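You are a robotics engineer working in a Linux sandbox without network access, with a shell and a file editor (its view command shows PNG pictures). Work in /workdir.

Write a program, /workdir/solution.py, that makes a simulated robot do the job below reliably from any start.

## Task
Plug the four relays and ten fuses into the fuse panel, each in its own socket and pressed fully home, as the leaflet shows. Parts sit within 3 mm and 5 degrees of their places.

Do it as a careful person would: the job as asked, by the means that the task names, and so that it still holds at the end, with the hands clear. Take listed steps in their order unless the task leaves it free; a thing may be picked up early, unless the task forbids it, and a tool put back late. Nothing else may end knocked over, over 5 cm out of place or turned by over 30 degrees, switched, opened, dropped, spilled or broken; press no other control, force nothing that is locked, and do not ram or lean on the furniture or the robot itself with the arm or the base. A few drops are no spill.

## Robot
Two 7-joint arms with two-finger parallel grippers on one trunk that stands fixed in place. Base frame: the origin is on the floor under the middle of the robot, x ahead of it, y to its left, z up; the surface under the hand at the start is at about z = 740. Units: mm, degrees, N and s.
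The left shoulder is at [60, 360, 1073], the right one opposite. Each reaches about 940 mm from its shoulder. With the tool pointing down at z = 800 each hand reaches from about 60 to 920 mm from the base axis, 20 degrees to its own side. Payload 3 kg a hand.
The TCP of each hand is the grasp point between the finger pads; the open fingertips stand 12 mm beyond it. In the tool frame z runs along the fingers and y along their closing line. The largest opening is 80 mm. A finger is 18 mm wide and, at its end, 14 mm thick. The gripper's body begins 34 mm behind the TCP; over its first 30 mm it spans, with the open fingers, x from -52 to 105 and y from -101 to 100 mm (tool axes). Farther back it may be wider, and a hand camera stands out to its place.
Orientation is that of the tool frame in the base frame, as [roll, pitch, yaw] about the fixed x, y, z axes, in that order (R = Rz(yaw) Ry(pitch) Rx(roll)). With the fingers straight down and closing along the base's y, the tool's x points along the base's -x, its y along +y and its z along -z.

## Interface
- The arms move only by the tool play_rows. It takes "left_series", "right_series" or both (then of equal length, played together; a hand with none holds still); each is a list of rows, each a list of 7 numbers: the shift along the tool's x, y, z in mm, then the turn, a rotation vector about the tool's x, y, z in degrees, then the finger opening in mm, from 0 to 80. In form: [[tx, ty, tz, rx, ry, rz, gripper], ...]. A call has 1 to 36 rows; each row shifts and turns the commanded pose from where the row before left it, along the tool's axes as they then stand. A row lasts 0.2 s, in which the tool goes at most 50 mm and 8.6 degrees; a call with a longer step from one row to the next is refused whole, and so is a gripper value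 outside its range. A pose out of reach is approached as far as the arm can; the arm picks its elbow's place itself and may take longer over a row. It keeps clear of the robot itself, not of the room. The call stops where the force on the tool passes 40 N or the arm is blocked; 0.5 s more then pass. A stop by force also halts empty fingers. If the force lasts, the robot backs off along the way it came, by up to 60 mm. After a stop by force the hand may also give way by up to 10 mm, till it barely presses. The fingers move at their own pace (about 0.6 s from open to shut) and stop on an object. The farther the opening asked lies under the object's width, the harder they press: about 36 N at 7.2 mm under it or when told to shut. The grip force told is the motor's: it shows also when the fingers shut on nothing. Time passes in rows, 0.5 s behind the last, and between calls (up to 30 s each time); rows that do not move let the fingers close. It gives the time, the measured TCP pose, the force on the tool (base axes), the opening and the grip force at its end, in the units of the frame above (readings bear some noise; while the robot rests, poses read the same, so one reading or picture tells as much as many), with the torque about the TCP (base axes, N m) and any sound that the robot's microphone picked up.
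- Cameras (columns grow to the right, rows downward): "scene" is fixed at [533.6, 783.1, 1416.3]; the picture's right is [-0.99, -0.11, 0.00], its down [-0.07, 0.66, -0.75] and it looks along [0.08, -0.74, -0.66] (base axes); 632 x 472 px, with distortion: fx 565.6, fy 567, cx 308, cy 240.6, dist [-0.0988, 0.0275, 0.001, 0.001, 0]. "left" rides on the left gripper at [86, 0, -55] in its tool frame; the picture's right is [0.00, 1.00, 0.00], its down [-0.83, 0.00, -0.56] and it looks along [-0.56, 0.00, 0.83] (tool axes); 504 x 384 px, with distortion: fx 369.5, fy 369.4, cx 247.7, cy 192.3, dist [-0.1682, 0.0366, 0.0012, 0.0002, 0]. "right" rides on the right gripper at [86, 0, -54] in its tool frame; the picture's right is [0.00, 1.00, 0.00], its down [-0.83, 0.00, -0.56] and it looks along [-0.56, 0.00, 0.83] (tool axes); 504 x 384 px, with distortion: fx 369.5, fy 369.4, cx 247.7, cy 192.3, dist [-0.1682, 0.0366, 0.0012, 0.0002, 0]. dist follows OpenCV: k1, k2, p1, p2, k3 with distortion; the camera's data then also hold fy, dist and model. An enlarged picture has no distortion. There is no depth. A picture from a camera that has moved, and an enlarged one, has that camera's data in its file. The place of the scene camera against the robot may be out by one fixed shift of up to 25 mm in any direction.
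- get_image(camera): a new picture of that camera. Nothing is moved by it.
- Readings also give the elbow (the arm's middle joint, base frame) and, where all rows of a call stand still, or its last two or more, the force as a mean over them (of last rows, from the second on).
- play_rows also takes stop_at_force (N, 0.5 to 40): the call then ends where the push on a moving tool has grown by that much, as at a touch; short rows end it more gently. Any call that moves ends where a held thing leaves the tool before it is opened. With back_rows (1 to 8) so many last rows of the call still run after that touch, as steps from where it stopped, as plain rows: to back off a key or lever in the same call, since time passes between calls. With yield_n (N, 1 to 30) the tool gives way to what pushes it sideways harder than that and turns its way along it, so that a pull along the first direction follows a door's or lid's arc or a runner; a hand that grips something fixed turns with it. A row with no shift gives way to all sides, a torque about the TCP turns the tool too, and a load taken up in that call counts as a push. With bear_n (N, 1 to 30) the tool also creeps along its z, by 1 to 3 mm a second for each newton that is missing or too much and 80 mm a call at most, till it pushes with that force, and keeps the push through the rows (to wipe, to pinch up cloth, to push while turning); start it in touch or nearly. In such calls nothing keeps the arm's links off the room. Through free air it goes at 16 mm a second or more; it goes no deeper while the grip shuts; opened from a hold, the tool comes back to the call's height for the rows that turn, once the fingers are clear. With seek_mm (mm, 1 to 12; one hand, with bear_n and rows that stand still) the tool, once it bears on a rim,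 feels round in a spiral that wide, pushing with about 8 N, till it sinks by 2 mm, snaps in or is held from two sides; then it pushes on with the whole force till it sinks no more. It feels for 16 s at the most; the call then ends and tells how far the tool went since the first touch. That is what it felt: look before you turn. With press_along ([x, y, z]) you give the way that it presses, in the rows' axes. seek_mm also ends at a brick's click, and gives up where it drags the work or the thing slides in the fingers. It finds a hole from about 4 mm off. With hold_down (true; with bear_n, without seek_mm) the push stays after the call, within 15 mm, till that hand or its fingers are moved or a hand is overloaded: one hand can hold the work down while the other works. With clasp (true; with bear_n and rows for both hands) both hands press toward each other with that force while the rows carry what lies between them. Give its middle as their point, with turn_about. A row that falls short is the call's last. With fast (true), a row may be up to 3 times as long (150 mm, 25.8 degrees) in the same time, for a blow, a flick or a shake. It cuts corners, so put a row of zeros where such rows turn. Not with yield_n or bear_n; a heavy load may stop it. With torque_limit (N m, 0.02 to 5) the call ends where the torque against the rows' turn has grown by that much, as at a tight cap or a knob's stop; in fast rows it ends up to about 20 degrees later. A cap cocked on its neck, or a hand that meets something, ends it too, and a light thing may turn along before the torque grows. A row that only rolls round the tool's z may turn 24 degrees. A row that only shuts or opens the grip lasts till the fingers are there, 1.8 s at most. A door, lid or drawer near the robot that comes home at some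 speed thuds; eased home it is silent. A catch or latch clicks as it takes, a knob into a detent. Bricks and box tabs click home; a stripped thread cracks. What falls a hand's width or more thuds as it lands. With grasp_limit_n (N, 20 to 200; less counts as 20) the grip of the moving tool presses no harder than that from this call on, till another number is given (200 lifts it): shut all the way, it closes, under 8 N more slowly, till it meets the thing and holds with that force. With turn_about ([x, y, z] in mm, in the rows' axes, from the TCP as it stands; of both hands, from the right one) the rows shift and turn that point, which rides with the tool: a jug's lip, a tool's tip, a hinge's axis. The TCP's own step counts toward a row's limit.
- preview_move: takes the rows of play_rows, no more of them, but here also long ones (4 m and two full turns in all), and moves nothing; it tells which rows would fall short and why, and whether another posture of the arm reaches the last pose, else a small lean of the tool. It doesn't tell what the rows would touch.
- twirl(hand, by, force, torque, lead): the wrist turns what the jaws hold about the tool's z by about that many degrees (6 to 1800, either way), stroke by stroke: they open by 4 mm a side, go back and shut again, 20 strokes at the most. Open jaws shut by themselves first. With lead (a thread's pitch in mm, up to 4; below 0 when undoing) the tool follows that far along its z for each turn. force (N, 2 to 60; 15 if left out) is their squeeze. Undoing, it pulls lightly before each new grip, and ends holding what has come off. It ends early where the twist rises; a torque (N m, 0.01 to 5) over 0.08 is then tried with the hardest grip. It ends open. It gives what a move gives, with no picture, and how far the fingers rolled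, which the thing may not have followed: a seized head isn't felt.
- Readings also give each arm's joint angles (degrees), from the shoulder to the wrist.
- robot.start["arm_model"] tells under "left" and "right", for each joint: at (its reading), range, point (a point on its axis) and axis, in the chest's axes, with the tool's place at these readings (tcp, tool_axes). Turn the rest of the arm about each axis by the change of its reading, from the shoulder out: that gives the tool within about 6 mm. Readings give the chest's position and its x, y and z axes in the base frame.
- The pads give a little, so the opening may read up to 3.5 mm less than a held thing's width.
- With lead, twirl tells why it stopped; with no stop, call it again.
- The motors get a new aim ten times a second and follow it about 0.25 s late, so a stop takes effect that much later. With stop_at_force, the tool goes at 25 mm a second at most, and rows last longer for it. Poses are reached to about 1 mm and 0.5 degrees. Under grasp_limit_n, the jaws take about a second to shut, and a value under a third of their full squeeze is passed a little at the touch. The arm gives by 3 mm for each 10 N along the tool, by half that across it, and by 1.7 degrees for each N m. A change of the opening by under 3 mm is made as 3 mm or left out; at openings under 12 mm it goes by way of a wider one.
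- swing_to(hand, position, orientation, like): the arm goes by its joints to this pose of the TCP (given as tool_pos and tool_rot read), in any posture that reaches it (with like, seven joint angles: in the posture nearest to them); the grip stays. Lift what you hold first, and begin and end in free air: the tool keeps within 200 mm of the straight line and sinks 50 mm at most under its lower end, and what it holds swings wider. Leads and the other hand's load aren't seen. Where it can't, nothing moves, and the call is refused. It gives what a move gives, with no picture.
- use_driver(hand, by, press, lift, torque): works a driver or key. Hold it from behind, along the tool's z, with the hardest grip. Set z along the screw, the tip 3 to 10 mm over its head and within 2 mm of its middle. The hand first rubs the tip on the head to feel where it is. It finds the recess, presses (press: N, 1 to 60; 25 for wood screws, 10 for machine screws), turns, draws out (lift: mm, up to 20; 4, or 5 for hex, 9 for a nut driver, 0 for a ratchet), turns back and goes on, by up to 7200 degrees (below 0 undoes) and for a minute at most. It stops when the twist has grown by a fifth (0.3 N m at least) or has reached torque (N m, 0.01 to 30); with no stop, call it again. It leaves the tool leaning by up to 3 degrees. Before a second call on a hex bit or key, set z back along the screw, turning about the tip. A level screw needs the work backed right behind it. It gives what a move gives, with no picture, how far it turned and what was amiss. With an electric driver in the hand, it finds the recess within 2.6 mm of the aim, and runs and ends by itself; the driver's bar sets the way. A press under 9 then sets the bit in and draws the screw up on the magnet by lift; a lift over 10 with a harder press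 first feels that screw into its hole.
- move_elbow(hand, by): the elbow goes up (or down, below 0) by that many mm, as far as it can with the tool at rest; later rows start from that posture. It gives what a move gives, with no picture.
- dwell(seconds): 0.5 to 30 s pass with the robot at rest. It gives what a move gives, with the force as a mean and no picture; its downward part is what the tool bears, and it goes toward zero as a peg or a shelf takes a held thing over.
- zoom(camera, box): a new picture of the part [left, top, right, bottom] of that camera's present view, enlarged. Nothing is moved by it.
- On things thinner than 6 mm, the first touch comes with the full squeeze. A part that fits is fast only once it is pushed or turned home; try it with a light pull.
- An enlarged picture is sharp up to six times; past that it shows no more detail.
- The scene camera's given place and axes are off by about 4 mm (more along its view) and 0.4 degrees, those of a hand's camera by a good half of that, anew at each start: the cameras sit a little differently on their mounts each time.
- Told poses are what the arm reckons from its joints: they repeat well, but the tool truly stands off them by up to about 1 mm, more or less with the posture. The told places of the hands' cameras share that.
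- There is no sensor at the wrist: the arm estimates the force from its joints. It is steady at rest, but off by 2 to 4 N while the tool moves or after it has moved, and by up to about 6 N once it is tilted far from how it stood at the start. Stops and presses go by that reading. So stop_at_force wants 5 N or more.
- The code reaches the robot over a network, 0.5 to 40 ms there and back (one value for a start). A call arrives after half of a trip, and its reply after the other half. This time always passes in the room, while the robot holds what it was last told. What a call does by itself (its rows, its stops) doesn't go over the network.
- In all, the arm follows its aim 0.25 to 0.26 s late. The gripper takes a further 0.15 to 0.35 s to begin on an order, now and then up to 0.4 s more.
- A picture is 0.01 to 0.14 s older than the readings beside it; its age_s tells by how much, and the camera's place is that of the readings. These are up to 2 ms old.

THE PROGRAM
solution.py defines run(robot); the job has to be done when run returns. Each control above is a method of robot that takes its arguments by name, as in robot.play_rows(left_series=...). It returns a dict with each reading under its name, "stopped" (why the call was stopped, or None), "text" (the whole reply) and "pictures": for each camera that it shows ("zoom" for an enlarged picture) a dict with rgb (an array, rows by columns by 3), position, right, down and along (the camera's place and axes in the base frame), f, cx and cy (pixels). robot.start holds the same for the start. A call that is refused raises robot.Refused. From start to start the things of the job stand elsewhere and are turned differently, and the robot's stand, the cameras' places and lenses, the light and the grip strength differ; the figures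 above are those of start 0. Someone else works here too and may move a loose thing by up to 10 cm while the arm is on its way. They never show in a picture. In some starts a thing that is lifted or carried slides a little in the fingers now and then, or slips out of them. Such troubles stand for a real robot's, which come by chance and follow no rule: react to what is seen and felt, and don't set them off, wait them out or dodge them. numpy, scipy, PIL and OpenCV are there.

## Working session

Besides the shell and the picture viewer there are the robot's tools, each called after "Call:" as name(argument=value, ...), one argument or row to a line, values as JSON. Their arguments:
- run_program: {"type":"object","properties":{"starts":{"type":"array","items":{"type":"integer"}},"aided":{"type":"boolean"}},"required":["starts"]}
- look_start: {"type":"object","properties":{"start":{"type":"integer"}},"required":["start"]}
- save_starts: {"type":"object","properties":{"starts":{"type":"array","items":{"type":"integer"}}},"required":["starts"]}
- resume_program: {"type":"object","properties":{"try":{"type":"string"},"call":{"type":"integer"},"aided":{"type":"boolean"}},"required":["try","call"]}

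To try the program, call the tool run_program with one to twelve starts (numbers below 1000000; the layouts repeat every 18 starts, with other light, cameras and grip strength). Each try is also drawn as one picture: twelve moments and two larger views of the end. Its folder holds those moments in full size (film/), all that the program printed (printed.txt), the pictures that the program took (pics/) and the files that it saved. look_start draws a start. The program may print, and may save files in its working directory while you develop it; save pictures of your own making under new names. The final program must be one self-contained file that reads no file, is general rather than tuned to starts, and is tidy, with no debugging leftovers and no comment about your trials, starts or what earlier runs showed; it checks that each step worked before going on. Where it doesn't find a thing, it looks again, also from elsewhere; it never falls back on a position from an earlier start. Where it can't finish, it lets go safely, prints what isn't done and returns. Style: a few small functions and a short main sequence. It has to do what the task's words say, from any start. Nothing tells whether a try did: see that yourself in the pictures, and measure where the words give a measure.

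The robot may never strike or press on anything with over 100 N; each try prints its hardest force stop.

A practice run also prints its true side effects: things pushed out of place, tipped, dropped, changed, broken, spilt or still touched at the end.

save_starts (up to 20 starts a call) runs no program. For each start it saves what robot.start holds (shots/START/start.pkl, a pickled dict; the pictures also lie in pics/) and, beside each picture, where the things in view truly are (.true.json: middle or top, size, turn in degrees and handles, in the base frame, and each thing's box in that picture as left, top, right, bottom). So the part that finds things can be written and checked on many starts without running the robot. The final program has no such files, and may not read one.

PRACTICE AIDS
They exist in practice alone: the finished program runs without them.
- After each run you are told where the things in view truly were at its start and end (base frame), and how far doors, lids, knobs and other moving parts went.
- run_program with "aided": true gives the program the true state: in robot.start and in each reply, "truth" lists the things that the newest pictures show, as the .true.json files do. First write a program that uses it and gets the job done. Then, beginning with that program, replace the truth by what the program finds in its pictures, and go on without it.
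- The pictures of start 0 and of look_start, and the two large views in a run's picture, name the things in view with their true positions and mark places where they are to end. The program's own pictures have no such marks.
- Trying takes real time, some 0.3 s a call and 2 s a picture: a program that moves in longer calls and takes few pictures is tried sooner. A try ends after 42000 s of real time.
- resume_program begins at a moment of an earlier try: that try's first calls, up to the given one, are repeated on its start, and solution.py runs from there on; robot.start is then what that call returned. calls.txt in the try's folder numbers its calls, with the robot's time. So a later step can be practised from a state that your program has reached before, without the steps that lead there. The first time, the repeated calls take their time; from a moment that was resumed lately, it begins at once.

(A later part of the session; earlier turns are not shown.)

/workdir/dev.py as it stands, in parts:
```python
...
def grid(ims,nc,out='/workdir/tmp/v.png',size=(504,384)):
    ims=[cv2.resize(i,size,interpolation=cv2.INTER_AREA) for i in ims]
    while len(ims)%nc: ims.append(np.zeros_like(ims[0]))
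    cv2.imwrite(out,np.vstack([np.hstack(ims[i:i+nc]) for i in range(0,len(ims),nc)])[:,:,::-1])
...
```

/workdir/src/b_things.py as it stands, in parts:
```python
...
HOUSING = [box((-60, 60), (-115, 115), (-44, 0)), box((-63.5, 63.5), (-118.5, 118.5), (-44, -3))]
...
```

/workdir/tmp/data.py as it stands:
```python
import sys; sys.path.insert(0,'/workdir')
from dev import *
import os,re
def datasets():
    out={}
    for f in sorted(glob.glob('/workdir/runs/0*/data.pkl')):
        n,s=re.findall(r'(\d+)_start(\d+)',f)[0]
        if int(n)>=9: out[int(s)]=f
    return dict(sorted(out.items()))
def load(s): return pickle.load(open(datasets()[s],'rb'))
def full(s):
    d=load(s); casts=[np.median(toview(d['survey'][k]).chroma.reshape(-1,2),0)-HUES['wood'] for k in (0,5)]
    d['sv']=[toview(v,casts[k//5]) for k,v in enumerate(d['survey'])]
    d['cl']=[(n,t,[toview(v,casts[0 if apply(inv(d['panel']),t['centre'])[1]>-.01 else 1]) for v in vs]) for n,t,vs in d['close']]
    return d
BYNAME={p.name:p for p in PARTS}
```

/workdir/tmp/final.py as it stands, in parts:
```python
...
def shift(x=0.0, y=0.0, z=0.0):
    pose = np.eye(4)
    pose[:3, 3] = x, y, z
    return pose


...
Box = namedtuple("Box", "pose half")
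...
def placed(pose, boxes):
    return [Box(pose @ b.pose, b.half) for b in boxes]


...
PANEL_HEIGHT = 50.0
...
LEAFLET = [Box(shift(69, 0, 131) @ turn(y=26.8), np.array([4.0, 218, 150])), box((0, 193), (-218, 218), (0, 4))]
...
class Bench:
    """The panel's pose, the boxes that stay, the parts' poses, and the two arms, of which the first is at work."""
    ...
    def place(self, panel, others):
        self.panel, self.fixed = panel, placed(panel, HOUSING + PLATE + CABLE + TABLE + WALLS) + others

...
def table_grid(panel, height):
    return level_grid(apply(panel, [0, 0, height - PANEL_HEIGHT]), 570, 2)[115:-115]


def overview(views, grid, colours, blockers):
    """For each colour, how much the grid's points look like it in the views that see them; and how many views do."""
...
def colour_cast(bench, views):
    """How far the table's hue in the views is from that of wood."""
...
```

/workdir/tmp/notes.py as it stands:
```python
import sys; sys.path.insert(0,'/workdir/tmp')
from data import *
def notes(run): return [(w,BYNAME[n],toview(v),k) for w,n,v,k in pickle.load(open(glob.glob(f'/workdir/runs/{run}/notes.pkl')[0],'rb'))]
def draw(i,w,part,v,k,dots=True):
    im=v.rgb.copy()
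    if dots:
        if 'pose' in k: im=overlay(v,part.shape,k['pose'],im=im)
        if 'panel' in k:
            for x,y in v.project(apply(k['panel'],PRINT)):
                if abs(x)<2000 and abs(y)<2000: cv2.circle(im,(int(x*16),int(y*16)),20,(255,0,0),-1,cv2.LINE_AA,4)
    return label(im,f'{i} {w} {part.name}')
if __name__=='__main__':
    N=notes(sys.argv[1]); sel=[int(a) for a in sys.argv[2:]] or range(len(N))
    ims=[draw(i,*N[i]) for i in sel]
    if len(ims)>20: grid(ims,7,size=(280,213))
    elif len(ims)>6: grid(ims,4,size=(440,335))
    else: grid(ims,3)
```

```bash
cd /workdir && export OMP_NUM_THREADS=1 OPENBLAS_NUM_THREADS=1 && cat > tmp/t50.py <<'E'
from notes import *
ims=[]
for run in sys.argv[1:]:
    N=[n for n in notes(run) if n[0]=='survey']; V=[n[2] for n in N]; panel=N[0][3]['panel']
    g=table_grid(panel,18)
    (white,),count=overview(V,g,['white'],placed(panel,HOUSING))
    ims+= [V[1].rgb,V[2].rgb,V[6].rgb,np.uint8(np.dstack([white[::-1,::-1]*255]*3))]
    print(run,[ (round(float(v.light.max()),2)) for v in V])
grid(ims,4,size=(480,365))
E
cd tmp && python t50.py 033_start3022 033_start3023 033_start3021; cd ..; sed -n 1,68p src/c_see.py; cat src/d_locate.py; cat src/b_things.py
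```

```text
033_start3022 [0.29, 0.28, 0.38, 0.4, 0.57, 0.34, 0.38, 0.51, 0.49, 0.53]
033_start3023 [0.35, 0.26, 0.48, 0.48, 0.57, 0.56, 0.53, 0.6, 0.66, 0.68]
033_start3021 [0.31, 0.23, 0.34, 0.44, 0.52, 0.36, 0.4, 0.56, 0.59, 0.58]


# ---------------------------------------------------------------- pictures and model fitting

# Hues as log(red / green) and log(green / blue); greys as ranges of log brightness against the table's wood.
HUES = {"wood": (0.13, 0.205), "green": (-0.78, 0.62), "yellow": (0.15, 1.25), "blue": (-0.62, -0.56),
        "orange": (0.59, 1.05), "red": (1.2, 0.14), "brown": (0.43, 0.42), "purple": (0.46, -0.69)}
DEPTHS = {"wood": (0.9, 1.1), "brown": (0.75, 1.3), "orange": (0.75, 1.6)}
GREYS = {"black": (-3, -0.15), "grey": (-0.65, 0.45), "metal": (-0.55, 3), "white": (-0.3, 3), "plain": (-3, 0.45)}


class View:
    """An undistorted picture of a hand's camera, with the poses of camera and tool."""

    def __init__(self, picture, arm):
        self.rgb, self.f = picture["rgb"], picture["f"]
        self.centre = np.array([picture["cx"], picture["cy"]]) - 0.5
        self.tool, self.pose = arm.pose, arm.pose @ arm.lens
        self.fingers = placed(self.tool, finger_boxes(arm.width))
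        self.develop(arm.cast)

    def develop(self, cast):
        """The maps of tone, hue and light against the wood's; burnt is what an overexposed picture has bleached."""
        self.tone = np.log(cv2.GaussianBlur(self.rgb.astype(np.float32), (0, 0), 0.8) + 25)
        smooth = cv2.GaussianBlur(self.rgb.astype(np.float32), (0, 0), 0.7)
        self.clipped = smooth.max(2) > 247
        self.burnt = self.clipped & (smooth.min(2) > 190)
        self.burnt &= self.burnt.mean() > 0.2
        logs = np.log(smooth + 12)
        self.chroma, light = -np.diff(logs, axis=2) - np.float32(cast), logs.mean(2)
        wood = (likeness(self, "wood") > 0.5) | self.burnt
        self.light = np.where(self.burnt, 1, light - (np.median(light[wood]) if wood.mean() > 0.05 else 5.2))

    @property
    def eye(self):
        return self.pose[:3, 3]

    def nudged(self, pixels):
        """The same view with its picture shifted a little."""
        other = copy.copy(self)
        other.centre = self.centre + pixels
        return other

    def project(self, points):
        local = (points - self.eye) @ self.pose[:3, :3]
        return self.centre + self.f * local[..., :2] / np.maximum(local[..., 2:], 1)

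    def on_level(self, pixels, z):
        """Where the pixels' rays meet a level plane."""
        rays = ((pixels - self.centre) / self.f) @ self.pose[:3, :2].T + self.pose[:3, 2]
        return self.eye + rays * ((z - self.eye[2]) / np.minimum(rays[..., 2:], -1e-3))

    def scale(self, point):
        """Pixels for a millimetre at that point."""
        return self.f / max((point - self.eye) @ self.pose[:3, 2], 1)

    def inside(self, pixels, margin=3):
        return ((pixels > margin) & (pixels < np.array(self.rgb.shape[1::-1]) - 1 - margin)).all(-1)

    def sees(self, points, blockers):
        return self.inside(self.project(points)) & ~hidden(points, self.eye, blockers + self.fingers)

    def normals(self, points, ways):
        """The picture's normals of lines that run these ways through the points."""
        along = unit(self.project(points + 0.1 * ways) - self.project(points))
        return along[:, ::-1] * [-1, 1]



# ---------------------------------------------------------------- a part's pose from close pictures

class Clues:
    """Small maps of a view: edge strength in eight directions, then likeness to the part's colour and to metal."""

    PAD = 40

    def __init__(self, view, part, point, blockers, fineness):
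        self.view, self.shape, self.blockers = view, part.shape, blockers
        self.zoom = min(1.0, fineness / view.scale(point))
        down, right = np.gradient(self.shrunk(view.tone), axis=(0, 1))
        total = np.sqrt((down ** 2 + right ** 2).sum(2)) + 1e-6
        maps = []
        for angle in np.arange(8) * np.pi / 8:
            across = norm(right * np.cos(angle) + down * np.sin(angle), axis=2)
            maps.append(cv2.GaussianBlur(np.tanh(across / 0.06) * (across / total) ** 6, (0, 0), 0.6))
        maps += [self.shrunk(likeness(view, colour)) for colour in (part.colour, "metal")]
        self.maps = np.pad(np.float32(maps), [(0, 0), (self.PAD,) * 2, (self.PAD,) * 2])

    def shrunk(self, image):
        return cv2.resize(image, None, fx=self.zoom, fy=self.zoom, interpolation=cv2.INTER_AREA)

    def scores(self, pose, offsets):
        """How well the maps bear out the part at this pose, moved by each of the offsets."""
        points, normals, contour, metal = outline(self.shape, pose, self.view, self.blockers)
        middle = apply(pose, self.shape.middle)
        pixels, outward = self.view.project(points), normals * self.view.scale(middle)
        rim, pins = contour & ~metal, contour & metal
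        ways = np.round(np.arctan2(normals[:, 1], normals[:, 0]) / (np.pi / 8)).astype(int) % 8
        # Each probe: which points, how many mm outside them, in which map, with what weight.
        probes = [(rim, 0, ways, 1.0), (pins, 0, ways, 0.7), (~contour, 0, ways, 0.3),
                  (rim, -1.2, 8, 0.6), (rim, 1.2, 8, -0.5), (pins, -0.4, 9, 0.3), (pins, 1.0, 9, -0.3)]
        places = np.vstack([(pixels + out * outward)[which] for which, out, _, _ in probes])
        layers = np.concatenate([np.broadcast_to(layer, len(pixels))[which] for which, _, layer, _ in probes])
        weights = np.concatenate([np.full(which.sum(), weight, np.float32) for which, _, _, weight in probes])
        moves = np.round((self.view.project(middle + offsets) - self.view.project(middle)) * self.zoom).astype(int)
        moves = np.clip(moves, 9 - self.PAD, self.PAD - 9) @ [1, self.maps.shape[2]]
        moves, back = np.unique(moves, return_inverse=True)
        x, y = (np.round((places + 0.5) * self.zoom - 0.5).astype(int) + self.PAD).T
        cells = np.ravel_multi_index((layers, y, x), self.maps.shape, mode="clip")
        found = weights @ self.maps.take(cells[:, None] + moves, mode="clip") - 0.4 * weights[layers < 8].sum()
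        return found[back] / self.shape.rim


def lying(shape, tilt=0):
    """A part's poses on the level z = 0, its middle over the origin: on its sides (so tilted), its head, its pins."""
    sides = [turn(y=90 + tilt) @ turn(z=roll) for roll in (90, 0, 270, 180)[:4 // len(shape.turns)]]
    rests = [rest @ shift(*-shape.middle) for rest in sides + [turn(x=180), np.eye(4)]]
    return [shift(z=-lowest(shape, rest)) @ rest for rest in rests]


def lowest(shape, pose):
    return min((b.pose[2, 3] - np.abs(b.pose[2, :3]) @ b.half) for b in placed(pose, shape.boxes))


def turned(pose, middle, rotation):
    """A part's pose, turned about its middle by a rotation vector of the base frame."""
    point = apply(pose, middle)
    return shift(*point) @ turn(*rotation) @ shift(*-point) @ pose


def locate(part, views, foot, floor, blockers):
    """Fit a part that lies about the point foot: the score, the share of its contour that is seen, and its pose."""
    shape, step = part.shape, part.shape.radius / 16
    coarse, fine = ([Clues(view, part, foot, blockers, fineness) for view in views] for fineness in (1.1 / step, 2.5))
    play = level_grid(np.zeros(3), 1.2, 0.4).reshape(-1, 3)

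    def likeliest(poses, reach, rises):
        offsets = (level_grid(np.zeros(3), reach * step, step)[..., None, :] + np.outer(rises, UP)).reshape(-1, 3)
        scores = np.array([sum(clues.scores(pose, offsets) for clues in coarse) for pose in poses])
        scores = scores - 0.002 * np.abs(offsets[:, 2])
        return [shift(*offsets[scores[k].argmax()]) @ poses[k] for k in np.argsort(-scores.max(1))[:6]]

    def refined(guess, tilt):
        pose, share = fit_part(shape, views, guess, blockers, (3, 3, 1.5, tilt, tilt, 6))
        leaning = np.abs(pose[2, :3]).max() < 0.999
        return np.mean([clues.scores(pose, play).max() for clues in fine]) - 0.06 * leaning, share, pose

    rests = [shift(*foot) @ turn(z=yaw) @ rest for rest in lying(shape) for yaw in range(0, 360, 9)]
    rests = likeliest(rests, 13, [rise for rise in (-6, -3, 0, 3, 6) if foot[2] + rise > floor - 1])
    fits = [refined(guess, tilt) for guess in rests for tilt in (0.02, 5)]
    best = max(fits, key=lambda found: found[0])[2]
    twins = [best @ shift(*shape.middle) @ turn(*flip) @ turn(z=roll) @ shift(*-shape.middle)
             for flip in ((0, 0, 0), (180, 0, 0)) for roll in (0, 90, 180, 270)[:1 if len(shape.turns) > 1 else 4]]
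    leans = [turn(z=way)[:3, 0] * angle for way in range(0, 360, 45) for angle in (12, 25)]
    leaning = [turned(twin, shape.middle, lean) for twin in twins for lean in leans]
    leaning = likeliest(leaning, 3, (-3, -1.5, 0, 1.5, 3))
    fits += [refined(guess, tilt) for guess in twins for tilt in (0.02, 5)] + [refined(guess, 5) for guess in leaning]
    return max(fits, key=lambda found: found[0])


def relocate(part, view, pose, blockers, reach, turns):
    """A part's pose by one view, on the level of an expected pose, within reach and turns of it; and its score."""
    middle = apply(pose, part.shape.middle)
    clues = Clues(view, part, middle, blockers, 25 / reach)
    offsets = level_grid(np.zeros(3), reach, reach / 25).reshape(-1, 3)
    guesses = []
    for rotation in turns:
        guess = turned(pose, part.shape.middle, rotation)
        scores = clues.scores(guess, offsets) - 0.004 * norm(offsets, axis=1) - 0.002 * norm(rotation)
        guesses.append((scores.max(), shift(*offsets[scores.argmax()]) @ guess))
    return max(guesses, key=lambda guess: guess[0])[::-1]


# ---------------------------------------------------------------- the things of the job
# Panel frame: origin in the middle of its top, x toward the relay row, z up.
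# Part frame: origin under the body, x across the pins, z from the pins to the head,
# so that a part which is home has the pose of its socket.

TABLE_LEVEL = 740.0
PANEL_HEIGHT = 50.0
PANEL_EDGE = -60.0
HOUSING = [box((-60, 60), (-115, 115), (-44, 0)), box((-63.5, 63.5), (-118.5, 118.5), (-44, -3))]
PLATE = [box((-80, 80), (-145, 145), (-50, -44))]
TABLE = [box((-385, 440), (-690, 2000), (-250, -50))]
WALLS = [box((-2000, 2000), (-1000, -735), (-800, 2000)), box((435, 1000), (-2000, 2000), (-800, 2000))]
CABLE_LINE = np.array([(60, 0, -26), (97, -1, -28), (113, -9, -32), (125, -28, -36), (130, -92, -40)], float)
LEAFLET = [Box(shift(69, 0, 131) @ turn(y=26.8), np.array([4.0, 218, 150])), box((0, 193), (-218, 218), (0, 4))]
HOLDERS = [box((-60, 60), (-80, 80), (0, 18)), box((-60, 60), (-60, 60), (0, 18))]


def tube(line, radius):
    """Boxes along a line of points."""
    pieces = []
    for a, b in zip(line, line[1:]):
        pose = shift(*(a + b) / 2)
        across = unit(np.cross(UP, b - a))
        pose[:3, :3] = np.c_[unit(b - a), across, np.cross(unit(b - a), across)]
        pieces.append(Box(pose, np.array([norm(b - a) / 2 + 1, radius, radius])))
    return pieces


CABLE = tube(CABLE_LINE[:2], 10.5) + tube(CABLE_LINE[1:], 9.5)


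def edge_samples(b, rounding, spacing, trim):
    """Rows of: a point of a box's edge, the normals of its two faces, and its rounding."""
    rows, half = [], b.half - rounding
    for along, one, two in ((0, 1, 2), (1, 2, 0), (2, 0, 1)):
        reach = b.half[along] - trim
        steps = np.linspace(-reach, reach, int(2 * reach / spacing) + 2) if reach > 0.3 else []
        for s1, s2, step in itertools.product((-1, 1), (-1, 1), steps):
            n1, n2 = s1 * np.eye(3)[one], s2 * np.eye(3)[two]
            rows.append(np.r_[b.pose[:3, 3] + (n1 + n2) * half + step * np.eye(3)[along], n1, n2, rounding])
    return np.array(rows)


class Shape:
    """A kind of part: the boxes of its body and pins, points along their edges, and the turns in which it fits."""

    def __init__(self, body, pins, rounding, spacing, turns):
        self.boxes, self.pins, self.turns = body + pins, pins, turns
        self.width, self.thickness = 2 * np.max([b.half for b in body], 0)[:2]
        self.height, self.pin = body[-1].pose[2, 3] + body[-1].half[2], 2 * pins[0].half[2]
        self.middle = np.array([0, 0, self.height / 2])
        self.radius = norm([self.width, self.thickness, self.height + self.pin]) / 2
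        plastic = np.vstack([edge_samples(b, rounding, spacing, rounding + 0.5) for b in body])
        metal = np.vstack([edge_samples(b, 0, spacing * 0.6, 1.3) for b in pins])
        metal = metal[metal[:, 2] < -0.5]
        self.edges, self.rim = np.vstack([plastic, metal]), 2 * (self.width + self.height) / spacing
        self.metal = np.arange(len(self.edges)) >= len(plastic)


def pin(x, y, wide, thick, long):
    return box((x - wide / 2, x + wide / 2), (y - thick / 2, y + thick / 2), (-long, 0))


def fuse(width, thickness, height, pitch, blade, spacing):
    """A flat body with a slightly wider head and two blades; it fits either way round."""
    w, t, neck = width / 2, thickness / 2, height - 2.3
    body = [box((0.4 - w, w - 0.4), (0.27 - t, t - 0.27), (0, neck)), box((-w, w), (-t, t), (neck, height))]
    return Shape(body, [pin(x, 0, *blade) for x in (-pitch / 2, pitch / 2)], 0.3, spacing, (0, 180))


RELAY = Shape([box((-13.95, 13.95), (-13.95, 13.95), (0, 24.9))],
              [pin(8, 0, 0.8, 6.4, 11)] + [pin(x, y, 6.4, 0.8, 11) for x, y in ((-8, 0), (0, 8.4), (0, -8.4))],
              1.15, 2.2, (0,))
MAXI = fuse(28.9, 8.7, 21.45, 16.5, (8.1, 0.8, 12.5), 2.0)
BLADE = fuse(18.9, 5.3, 12.4, 9.3, (5.3, 0.65, 6.8), 1.3)


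class Part:
    """A relay or fuse, with its socket's pose in the panel frame."""

    def __init__(self, colour, kind, shape, socket):
        self.name, self.colour, self.shape, self.socket = f"{colour} {kind}", colour, shape, socket


def socket_row(kind, shape, colours, x, y, pitch):
    return [Part(colour, kind, shape, shift(x, y - k * pitch)) for k, colour in enumerate(colours.split())]


# The leaflet's steps 2, 3 and 4, each from left to right.
STEPS = [socket_row("relay", RELAY, "black green grey yellow", 34, 78, 52),
         socket_row("maxi fuse", MAXI, "blue orange green red", -24, 92, 26),
         socket_row("blade fuse", BLADE, "yellow red green brown blue purple", -24, -18, 16.5)]
PARTS = sum(STEPS, [])


def socket_frames():
    """Points along the white frames printed round the sockets, and the lines' directions."""
    points, ways = [], []
    for part, side in itertools.product(PARTS, (-1, 1)):
        x, y = part.shape.width / 2 + 1.8, part.shape.thickness / 2 + 1.8
        along_x = [(t, side * y, 0) for t in np.linspace(2 - x, x - 2, 9)]
        along_y = [(side * x, t, 0) for t in np.linspace(2 - y, y - 2, int(y / 2) + 2)]
        points += list(apply(part.socket, along_x + along_y))
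        ways += [(1, 0, 0)] * len(along_x) + [(0, 1, 0)] * len(along_y)
    return np.array(points), np.array(ways, float)


PRINT, PRINT_WAYS = socket_frames()


def finger_boxes(opening):
    """The fingers as the hand's camera sees them, in the tool frame."""
    w = opening / 2
    return [box((-x, x), sorted((s * (w + a), s * (w + b))), z) for s in (-1, 1)
            for x, a, b, z in ((9.5, -0.5, 15, (-7, 12.5)), (11.5, 6, 29, (-40, -6)))]
```

View /workdir/tmp/v.png

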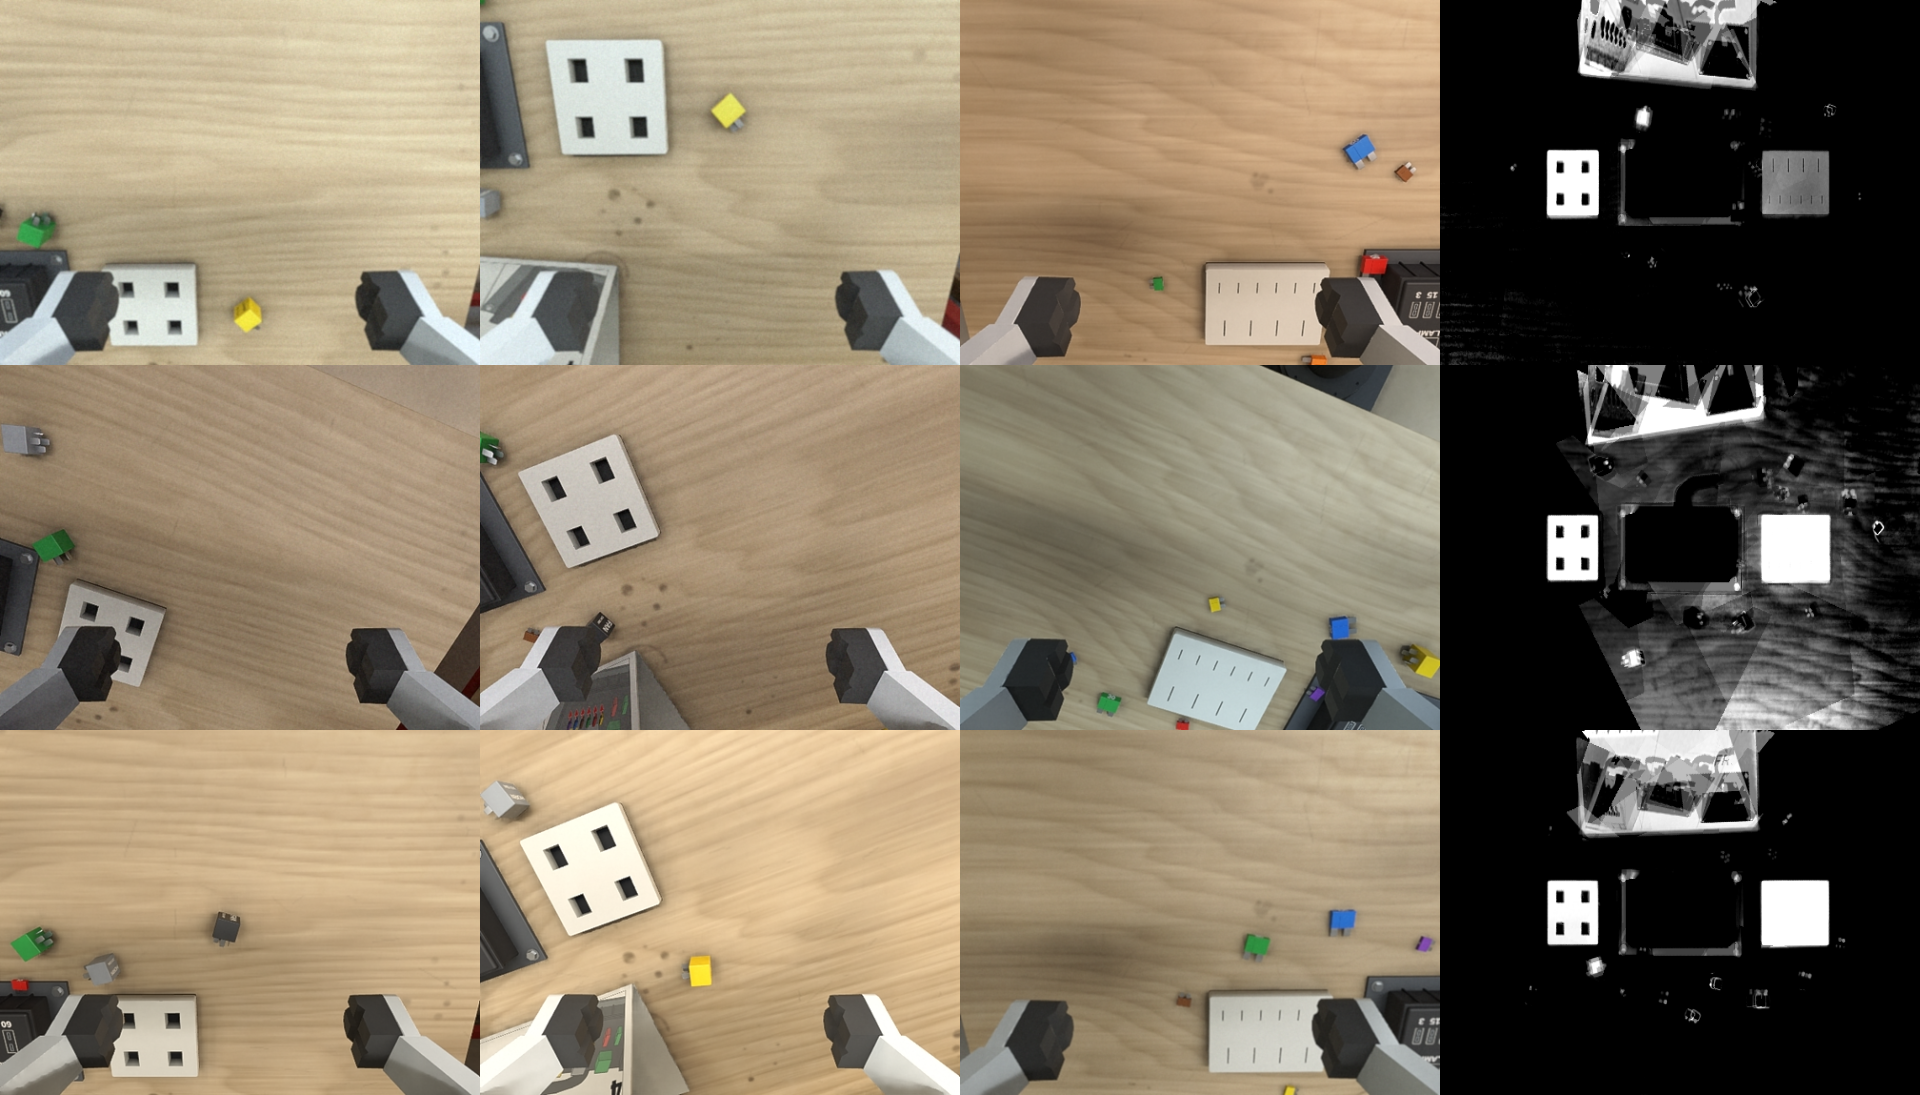

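```bash
cd /workdir && export OMP_NUM_THREADS=1 OPENBLAS_NUM_THREADS=1 && grep -H " cast " runs/033*/log.txt; cat dev.py | head -60; cat > tmp/t51.py <<'E'
from notes import *
for run in sorted(glob.glob('/workdir/runs/03[03]*/notes.pkl')):
    run=run.split('/')[-2]
    N=[n for n in notes(run) if n[0]=='survey']; V=[n[2] for n in N]; panel=N[0][3]['panel']
    b=Bench.__new__(Bench); b.poses={}; b.place(panel,placed(panel @ shift(140, 0, -PANEL_HEIGHT), [Box(LEAFLET[0].pose, np.array([4.0, 400, 150]))]))
    print(run,' '.join(str(colour_cast(b,[v]).round(2)) for v in V))
E
cd tmp; python t51.py
```

```text
runs/033_start3009/log.txt:39 cast [0. 0.] False [0. 0. 0. 0. 0.]
runs/033_start3009/log.txt:74 cast [-0.04 -0.03] False [0. 0. 0. 0. 0.]
runs/033_start3015/log.txt:35 cast [-0.04 -0.04] False [0. 0. 0. 0. 0.]
runs/033_start3015/log.txt:70 cast [-0.08 -0.06] False [0. 0. 0. 0. 0.]
runs/033_start3016/log.txt:36 cast [-0.02 -0.01] False [0. 0. 0. 0. 0.]
runs/033_start3016/log.txt:72 cast [-0.05 -0.04] False [0. 0. 0. 0. 0.]
runs/033_start3017/log.txt:37 cast [-0.04 -0.07] False [0. 0. 0. 0. 0.]
runs/033_start3017/log.txt:74 cast [-0.04 -0.05] False [0. 0. 0. 0. 0.]
runs/033_start3018/log.txt:37 cast [0.02 0.03] False [0. 0. 0. 0. 0.]
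runs/033_start3018/log.txt:71 cast [-0.    0.01] False [0. 0. 0. 0. 0.]
runs/033_start3019/log.txt:36 cast [0. 0.] False [0. 0. 0. 0. 0.]
runs/033_start3019/log.txt:71 cast [0. 0.] False [0. 0. 0. 0. 0.]
runs/033_start3020/log.txt:37 cast [0. 0.] False [0. 0. 0. 0. 0.]
runs/033_start3020/log.txt:73 cast [0. 0.] False [0. 0. 0. 0. 0.]
runs/033_start3021/log.txt:35 cast [0. 0.] False [0. 0. 0. 0. 0.]
runs/033_start3021/log.txt:72 cast [0. 0.] False [0. 0. 0. 0. 0.]
runs/033_start3022/log.txt:36 cast [0. 0.] False [0. 0. 0. 0. 0.]
runs/033_start3022/log.txt:69 cast [0. 0.] False [0. 0. 0. 0. 0.]
runs/033_start3023/log.txt:39 cast [0. 0.] False [0. 0. 0. 0. 0.]
runs/033_start3023/log.txt:77 cast [0. 0.] False [0. 0. 0. 0. 0.]
import sys,pickle,glob,importlib,time
import numpy as np, cv2
src=''.join(open(f).read() for f in sorted(glob.glob('/workdir/src/[a-w]_*.py')))
open('/workdir/tmp/core.py','w').write(src); sys.path.insert(0,'/workdir/tmp')
from core import *
np.set_printoptions(precision=2,suppress=True,linewidth=200)
def toview(d,cast=None):
    v=View.__new__(View); v.__dict__.update(d); v.fingers=[Box(*b) for b in d['fingers']]
    v.develop(cast if cast is not None else d.get('cast',np.zeros(2))); return v
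def grid(ims,nc,out='/workdir/tmp/v.png',size=(504,384)):
    ims=[cv2.resize(i,size,interpolation=cv2.INTER_AREA) for i in ims]
    while len(ims)%nc: ims.append(np.zeros_like(ims[0]))
    cv2.imwrite(out,np.vstack([np.hstack(ims[i:i+nc]) for i in range(0,len(ims),nc)])[:,:,::-1])
def label(im,t,y=16,s=.6):
    im=np.ascontiguousarray(im).copy(); cv2.putText(im,t,(3,y),0,s,(0,0,0),3); cv2.putText(im,t,(3,y),0,s,(255,255,0),1); return im
def overlay(v,shape,pose,blockers=[],im=None,col=(0,255,255)):
    im=v.rgb.copy() if im is None else im
    p,n,c,m=outline(shape,pose,v,blockers)[:4]
    for (x,y),cc in zip(v.project(p),c): cv2.circle(im,(int(x*16),int(y*16)),24 if cc else 12,col if cc else (255,0,255),-1,cv2.LINE_AA,4)
    return im
import core; core.log=lambda *a: print(*a,flush=True); core.note=lambda *a,**k: None
030_start124 [-0.02 -0.04] [-0.    0.01] [-0.09 -0.16] [0.01 0.01] [0.01 0.01] [-0.   -0.01] [-0. -0.] [0.   0.01] [-0.   -0.01] [ 0. -0.] [-0.01 -0.02] [-0.   -0.01] [-0.01 -0.01] [-0.   -0.01]
030_start1999 [-0.  0.] [0. 0.] [0. 0.] [0.   0.01] [-0. -0.] [-0.   -0.01] [0. 0.] [0.   0.01] [-0.   -0.01] [0. 0.]
030_start2000 [-0.   -0.01] [0. 0.] [0.   0.01] [0. 0.] [0.   0.02] [-0.01 -0.04] [-0.01 -0.03] [-0.01 -0.02] [-0.01 -0.03] [-0.   -0.02]
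030_start2001 [0. 0.] [0. 0.] [0. 0.] [0. 0.] [-0.   -0.01] [-0. -0.] [0. 0.] [0. 0.] [-0.   -0.01] [-0.   -0.01]
030_start2002 [-0.03 -0.02] [-0.03 -0.02] [-0.03 -0.03] [-0.03 -0.03] [-0.03 -0.03] [-0.03 -0.02] [-0.02 -0.02] [-0.02 -0.01] [-0.03 -0.03] [-0.03 -0.03]
030_start2005 [-0.   -0.01] [-0. -0.] [0. 0.] [-0.  0.] [-0.   -0.01] [-0.   -0.01] [-0. -0.] [0.   0.01] [-0. -0.] [0.   0.01]
030_start2008 [-0.04 -0.02] [-0.04 -0.02] [-0.04 -0.02] [-0.04 -0.01] [-0.04 -0.02] [-0.   -0.01] [0. 0.] [0. 0.] [-0.   -0.01] [-0.  0.]
030_start2009 [0. 0.] [0. 0.] [0.   0.01] [0.   0.01] [0. 0.] [ 0. -0.] [0.01 0.01] [0.01 0.02] [0.01 0.01] [-0.   -0.01] [-0. -0.] [0.   0.02] [-0.   -0.01] [-0.01 -0.01]
030_start2011 [ 0. -0.] [0. 0.] [0.   0.01] [0. 0.] [-0.  0.] [-0.   -0.01] [-0. -0.] [0.   0.01] [-0. -0.] [ 0. -0.]
030_start2012 [-0. -0.] [0.   0.01] [-0. -0.] [-0. -0.] [-0.   -0.01] [ 0. -0.] [-0. -0.] [0.   0.01] [-0.01 -0.01] [-0.01 -0.02]
030_start2014 [ 0. -0.] [0. 0.] [-0.  0.] [0.   0.01] [-0.   -0.01] [-0.   -0.01] [-0. -0.] [0.01 0.02] [-0.   -0.01] [ 0. -0.]
033_start3009 [0. 0.] [0. 0.] [0. 0.] [0. 0.] [-0. -0.] [0. 0.] [0.   0.01] [0.01 0.01] [0. 0.] [0.   0.01]
033_start3015 [0. 0.] [0. 0.] [0. 0.] [0. 0.] [-0.   -0.01] [-0.   -0.01] [-0. -0.] [0.   0.01] [-0. -0.] [-0.  0.]
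033_start3016 [0. 0.] [0. 0.] [0. 0.] [-0.  0.] [-0.01 -0.01] [-0. -0.] [0. 0.] [0. 0.] [-0.01 -0.  ] [-0.    0.01]
033_start3017 [-0. -0.] [ 0. -0.] [0.   0.01] [0.   0.01] [0. 0.] [-0.   -0.01] [ 0. -0.] [0.   0.01] [-0. -0.] [-0.  0.]
033_start3018 [-0.  0.] [0. 0.] [ 0. -0.] [-0.  0.] [-0.   -0.01] [-0.   -0.01] [-0. -0.] [0.   0.01] [-0.   -0.01] [0. 0.]
033_start3019 [-0.01  0.02] [-0.01  0.02] [-0.01  0.02] [-0.01  0.03] [-0.01  0.03] [-0.01  0.03] [-0.01  0.03] [-0.    0.05] [-0.01  0.03] [-0.01  0.04]
033_start3020 [-0.04 -0.03] [-0.04 -0.03] [-0.04 -0.03] [-0.04 -0.03] [-0.04 -0.04] [-0.06 -0.02] [-0.06 -0.02] [-0.06 -0.  ] [-0.07 -0.03] [-0.07 -0.03]
033_start3021 [0.01 0.03] [0.01 0.03] [0.01 0.03] [0.01 0.03] [0.   0.02] [-0.02 -0.  ] [-0.02 -0.  ] [-0.02  0.01] [-0.03 -0.01] [-0.03 -0.  ]
033_start3022 [-0.06 -0.02] [-0.06 -0.02] [-0.06 -0.02] [-0.06 -0.02] [-0.06 -0.03] [0.06 0.04] [0.06 0.05] [0.06 0.05] [0.06 0.04] [0.06 0.05]
033_start3023 [ 0.   -0.01] [ 0.   -0.01] [ 0.   -0.01] [ 0.   -0.01] [-0.   -0.02] [-0.1  -0.06] [-0.1  -0.06] [-0.1  -0.04] [-0.1  -0.07] [-0.11 -0.07]
```

```bash
cd /workdir && cat src/f_arm.py
```

```text
# ---------------------------------------------------------------- the arms

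def ball_grid(xs, ys, zs, radius):
    return np.array([(*p, radius) for p in itertools.product(xs, ys, zs)], float)


# Balls (x, y, z, radius) that fill the gripper's body, its block, its camera and the wrist.
HAND = np.vstack([ball_grid((-9, 9), np.linspace(-91, 91, 11), (-45, -60, -85), 11),
                  ball_grid((-46, -34), (-12, 0, 12), (-51, -63, -75), 7),
                  ball_grid((89,), (-6, 6), (-65,), 18), ball_grid((45, 65), (0,), (-85,), 14),
                  ball_grid((0,), (0,), (-135, -170), 46), ball_grid((0,), (-75, 75), (-120,), 28)])
FINGER = np.vstack([ball_grid((-7, -2.4, 2.4, 7), (2, 7, 12.4), (9, 4, -3), 2),
                    ball_grid((-5, 0, 5), (2, 7, 12.4), (10,), 2),
                    ball_grid((-5, 5), (13,), (-11,), 5), ball_grid((-5, 5), (20,), (-20, -30), 6.5)])

# Joint angles: those from which a posture is sought, and those of an arm that is drawn back.
SEEDS = np.array([[a, 25, -a / 3, 110, b, 60, c] for a, b in ((10, 0), (60, 20), (50, -125), (10, 120))
                  for c in (-160, -50, 70)], float)
HOME = np.array([-9, -28, 0, 140, 0, 68, -9], float)


def finger_balls(opening):
    one = FINGER + [0, opening / 2, 0, 0]
    return np.vstack([one, one * [1, -1, 1, 1]])


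def room(tools, balls, boxes):
    """For each tool pose, the least distance of the balls that ride with it from the boxes."""
    points = balls[:, :3] @ tools[:, :3, :3].transpose(0, 2, 1) + tools[:, None, :3, 3]
    return (gap(points, boxes) - balls[:, 3]).min(1)


class Arm:
    """An arm with gripper and camera: aim is its commanded pose, pose the measured one, hold a part's in the tool."""

    def __init__(self, robot, hand):
        self.robot, self.hand, self.chain = robot, hand, Chain(robot.start, hand)
        self.side = 1 if hand == "left" else -1
        self.read(robot.start)
        self.aim, self.opening, self.hold = self.pose, 80.0, None
        self.optics = robot.start["pictures"][hand]
        self.lens, self.cast, self.dazzled = inv(self.pose) @ camera_pose(self.optics), np.zeros(2), False

    def ask(self, control, **arguments):
        """Call one of the robot's controls."""
        try:
            return getattr(self.robot, control)(**arguments)
        except self.robot.Refused as refusal:
            raise Trouble(str(refusal)) from refusal

    def read(self, reply):
        self.pose = shift(*reply[self.hand + "_tool_pos"])
        self.pose[:3, :3] = Rotation.from_euler("xyz", reply[self.hand + "_tool_rot"], degrees=True).as_matrix()
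        self.joints = np.array(reply[self.hand + "_joint angles"])
        self.force = np.array(reply[self.hand + "_contact_force"])
        self.width, self.stopped = reply[self.hand + "_grip_width"], reply["stopped"]
        self.heard = reply.get("heard")

    def rows(self, goal, step):
        """Rows that take the aim to the goal; the robot reads them in tenths."""
        start, change = self.aim, untwist(inv(self.aim) @ goal)
        count = max(1, int(np.ceil(max(norm(change[:3]) / step, norm(change[3:]) / min(8, step)))))
        for k in range(1, count + 1):
            row = np.round(untwist(inv(self.aim) @ start @ twist(change * k / count)), 1)
            self.aim = self.aim @ twist(row)
            yield [*row.tolist(), self.opening]

    def line(self, *goals, step=30.0, **options):
        """Straight moves through the goals; False where a force stopped them."""
        way = unit(goals[-1][:3, 3] - ((self.aim,) + goals)[-2][:3, 3])
        rows = [row for goal in goals for row in self.rows(goal, step)]
        for first in range(0, len(rows), 36):
            self.read(self.ask("play_rows", **{self.hand + "_series": rows[first:first + 36]}, **options))
            if self.stopped:
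                touched = shift(*way * ((self.pose[:3, 3] - self.aim[:3, 3]) @ way)) @ self.aim
                self.aim = touched if options else self.pose
                break
        off = untwist(inv(self.aim) @ self.pose)
        if norm(off[:3]) > 3 + 1.2 * norm(self.force) or norm(off[3:]) > 4 + 0.2 * norm(self.force):
            self.aim = self.pose
        return not self.stopped

    def grip(self, opening):
        self.opening = float(np.clip(opening, 0, 80))
        self.line(self.aim)

    def touch(self, goal, force=6.0, step=2.0):
        """Feel toward the goal; True where something was met."""
        return not self.line(goal, step=step, stop_at_force=force)

    def room(self, joints, boxes):
        """For each posture, the least distance of the arm's links and the gripper's body from the boxes."""
        points, _, tools = self.chain.forward(joints)
        links = np.stack([points[:, 3] + t * (points[:, 4] - points[:, 3]) for t in (0, 0.35, 0.7, 1)]
                         + [points[:, 6] - 110 * tools[:, :3, 2]], 1)
        arm = (gap(links, boxes) - [85, 70, 75, 90, 62]).min(1)
        return np.minimum(arm, room(tools, HAND, boxes))

    def postures(self, goals, boxes):
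        """The easiest posture for each goal that keeps the arm off the boxes, and its cost."""
        seeds = np.vstack([SEEDS, self.joints])
        joints, cost = self.chain.solve(np.repeat(goals, len(seeds), 0), np.tile(seeds, (len(goals), 1)))
        fine = np.isfinite(cost)
        if fine.any():
            cost[fine] += np.where(self.room(joints[fine], boxes) > 2, 0, np.inf)
        cost = (cost + np.abs(joints - self.joints).max(1) / 300).reshape(len(goals), -1)
        best = cost.argmin(1)
        return joints.reshape(len(goals), -1, 7)[np.arange(len(goals)), best], cost.min(1)

    def clear(self, start, end, boxes):
        """Whether the joints can go straight from one posture to the other."""
        joints = np.linspace(start, end, 8 + int(np.abs(end - start).max() / 3))
        tips = np.vstack([finger_balls(self.opening)[::3], [0, 0, 15, 22 * (self.hold is not None)]])
        free = np.minimum(self.room(joints, boxes), room(self.chain.forward(joints)[2], tips, boxes))
        return free.min() > min(25, free[[0, -1]].min() - 3)

    def route(self, joints, boxes):
        """The postures by way of which the arm gets to this one, rising where it has to."""
        ends = np.array([self.joints, joints])
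        ways = [[]]
        for rise in (50, 120, 220):
            raised, cost = self.chain.solve(shift(-rise / 2, 0, rise) @ self.chain.forward(ends)[2], ends)
            raised = list(raised[np.isfinite(cost)])
            ways += [[one] for one in raised] + [raised]
        for way in ways + [[HOME], raised[:1] + [HOME] + raised[1:]]:
            path = [self.joints, *way, joints]
            if all(self.clear(a, b, boxes) for a, b in zip(path, path[1:])):
                return path[1:]
        raise Trouble("no free way for the arm")

    def swing(self, joints, goal=None):
        """One move by the joints: in halves where the tool would stray far, by rows where it is refused."""
        tools = self.chain.forward(np.linspace(self.joints, joints, 9))[2]
        stray = tools[:, :3, 3] - np.linspace(tools[0, :3, 3], tools[-1, :3, 3], 9)
        if norm(stray, axis=1).max() > 140 or tools[:, 2, 3].min() < tools[[0, -1], 2, 3].min() - 30:
            self.swing((self.joints + joints) / 2)
            return self.swing(joints, goal)
        goal = tools[-1] if goal is None else goal
        angles = Rotation.from_matrix(goal[:3, :3]).as_euler("xyz", degrees=True)
        try:
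            self.read(self.ask("swing_to", hand=self.hand, position=goal[:3, 3].tolist(),
                               orientation=angles.tolist(), like=joints.tolist()))
            self.aim = self.pose if self.stopped else goal
        except Trouble:
            log("REFUSED", self.hand, self.joints, joints, untwist(self.pose), untwist(goal))
            self.line(*tools[1:-1], goal)
            log("  after", self.joints, untwist(inv(goal) @ self.pose), self.stopped)
        if self.stopped or norm(untwist(inv(goal) @ self.pose)) > 6:
            log("STOPPED", self.hand, self.stopped, self.joints, joints, untwist(self.pose), untwist(goal), self.force)
            raise Trouble(self.stopped or "the arm fell short")

    def travel(self, joints, boxes, goal=None):
        """Go to a posture by a free way."""
        *way, last = self.route(joints, boxes)
        for posture in way:
            self.swing(posture)
        self.swing(last, goal)

    def go(self, goals, boxes, dislike=0.0):
        """Travel to the easiest of the goals."""
        joints, cost = self.postures(np.array(goals), boxes)
        best = np.argmin(cost + dislike)
        if not np.isfinite((cost + dislike)[best]):
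            raise Trouble("out of reach")
        self.travel(joints[best], boxes, goals[best])

    def approach(self, start, end, boxes):
        """Travel to a pose in the posture that suits the end of the straight move from there."""
        joints, cost = self.postures(end[None], boxes)
        joints, more = self.chain.solve(start[None], joints, 20)
        if not np.isfinite(cost + more):
            raise Trouble("out of reach")
        self.travel(joints[0], boxes, start)

    def view_from_above(self, point, distance, boxes, yaws=range(-180, 180, 30), liked=30, unlike=None):
        """Take the camera to where it looks down on the point past the boxes, if need be unlike another view."""
        choices = np.array(list(itertools.product(yaws, (42, 30, 18, 6, -6))))
        goals = np.array([self.eye_on(point, distance, yaw, lean) for yaw, lean in choices])
        eyes, around = (goals @ self.lens)[:, :3, 3], point + [(x, y, 0) for x in (-14, 0, 14) for y in (-14, 0, 14)]
        dislike = 6 * hidden(around, eyes[:, None], boxes).mean(1) + np.abs(liked - choices[:, 1]) / 20
        if unlike is not None:
            dislike += 5 * np.exp(-(2.5 * norm(eyes - unlike.eye, axis=1) / distance) ** 2)
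        dislike[room(goals, finger_balls(self.opening), boxes) < 15] = np.inf
        self.go(goals, boxes, dislike)

    def eye_on(self, point, distance, yaw, lean):
        """The tool pose that has the point in the middle of the picture."""
        tool = hand_pose((0, 0, 0), yaw, lean)
        return shift(*(point - apply(tool @ self.lens, [0, 0, distance]))) @ tool

    def look(self, point=None, span=None):
        """A picture: the whole view, or a span of so many mm round a point."""
        size = np.array(self.optics["rgb"].shape[1::-1], float)
        middle, half = size / 2, size / 2
        if point is not None:
            local = apply(inv(self.pose @ self.lens), point)
            flat = local[:2] / max(local[2], 1)
            bend = 1 + self.optics["dist"][0] * flat @ flat + self.optics["dist"][1] * (flat @ flat) ** 2
            half = half * np.clip(self.optics["f"] * span / max(local[2], 1) / size[1], 1 / 6, 1)
            middle = np.clip(self.optics["f"] * flat * bend + [self.optics["cx"], self.optics["cy"]], half, size - half)
        frame = np.round(np.r_[middle - half, middle + half]).astype(int).tolist()
        return View(self.ask("zoom", camera=self.hand, box=frame)["pictures"]["zoom"], self)
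```

```bash
cd /workdir && export OMP_NUM_THREADS=1 OPENBLAS_NUM_THREADS=1 && python tmp/notes.py 033_start3015 71 72 78 79 80 81 82 83 84 87 88 54; grep -h " white " runs/0[23]*/log.txt | awk '{print $3}' | sort -n | head -20 | tr '\n' ' '
```

```text
0.37 0.46 0.61 0.63 0.68 0.71 0.74 0.76 0.76 0.77 0.77 0.77 0.77 0.78 0.79 0.79 0.79 0.79 0.79 0.79 
```

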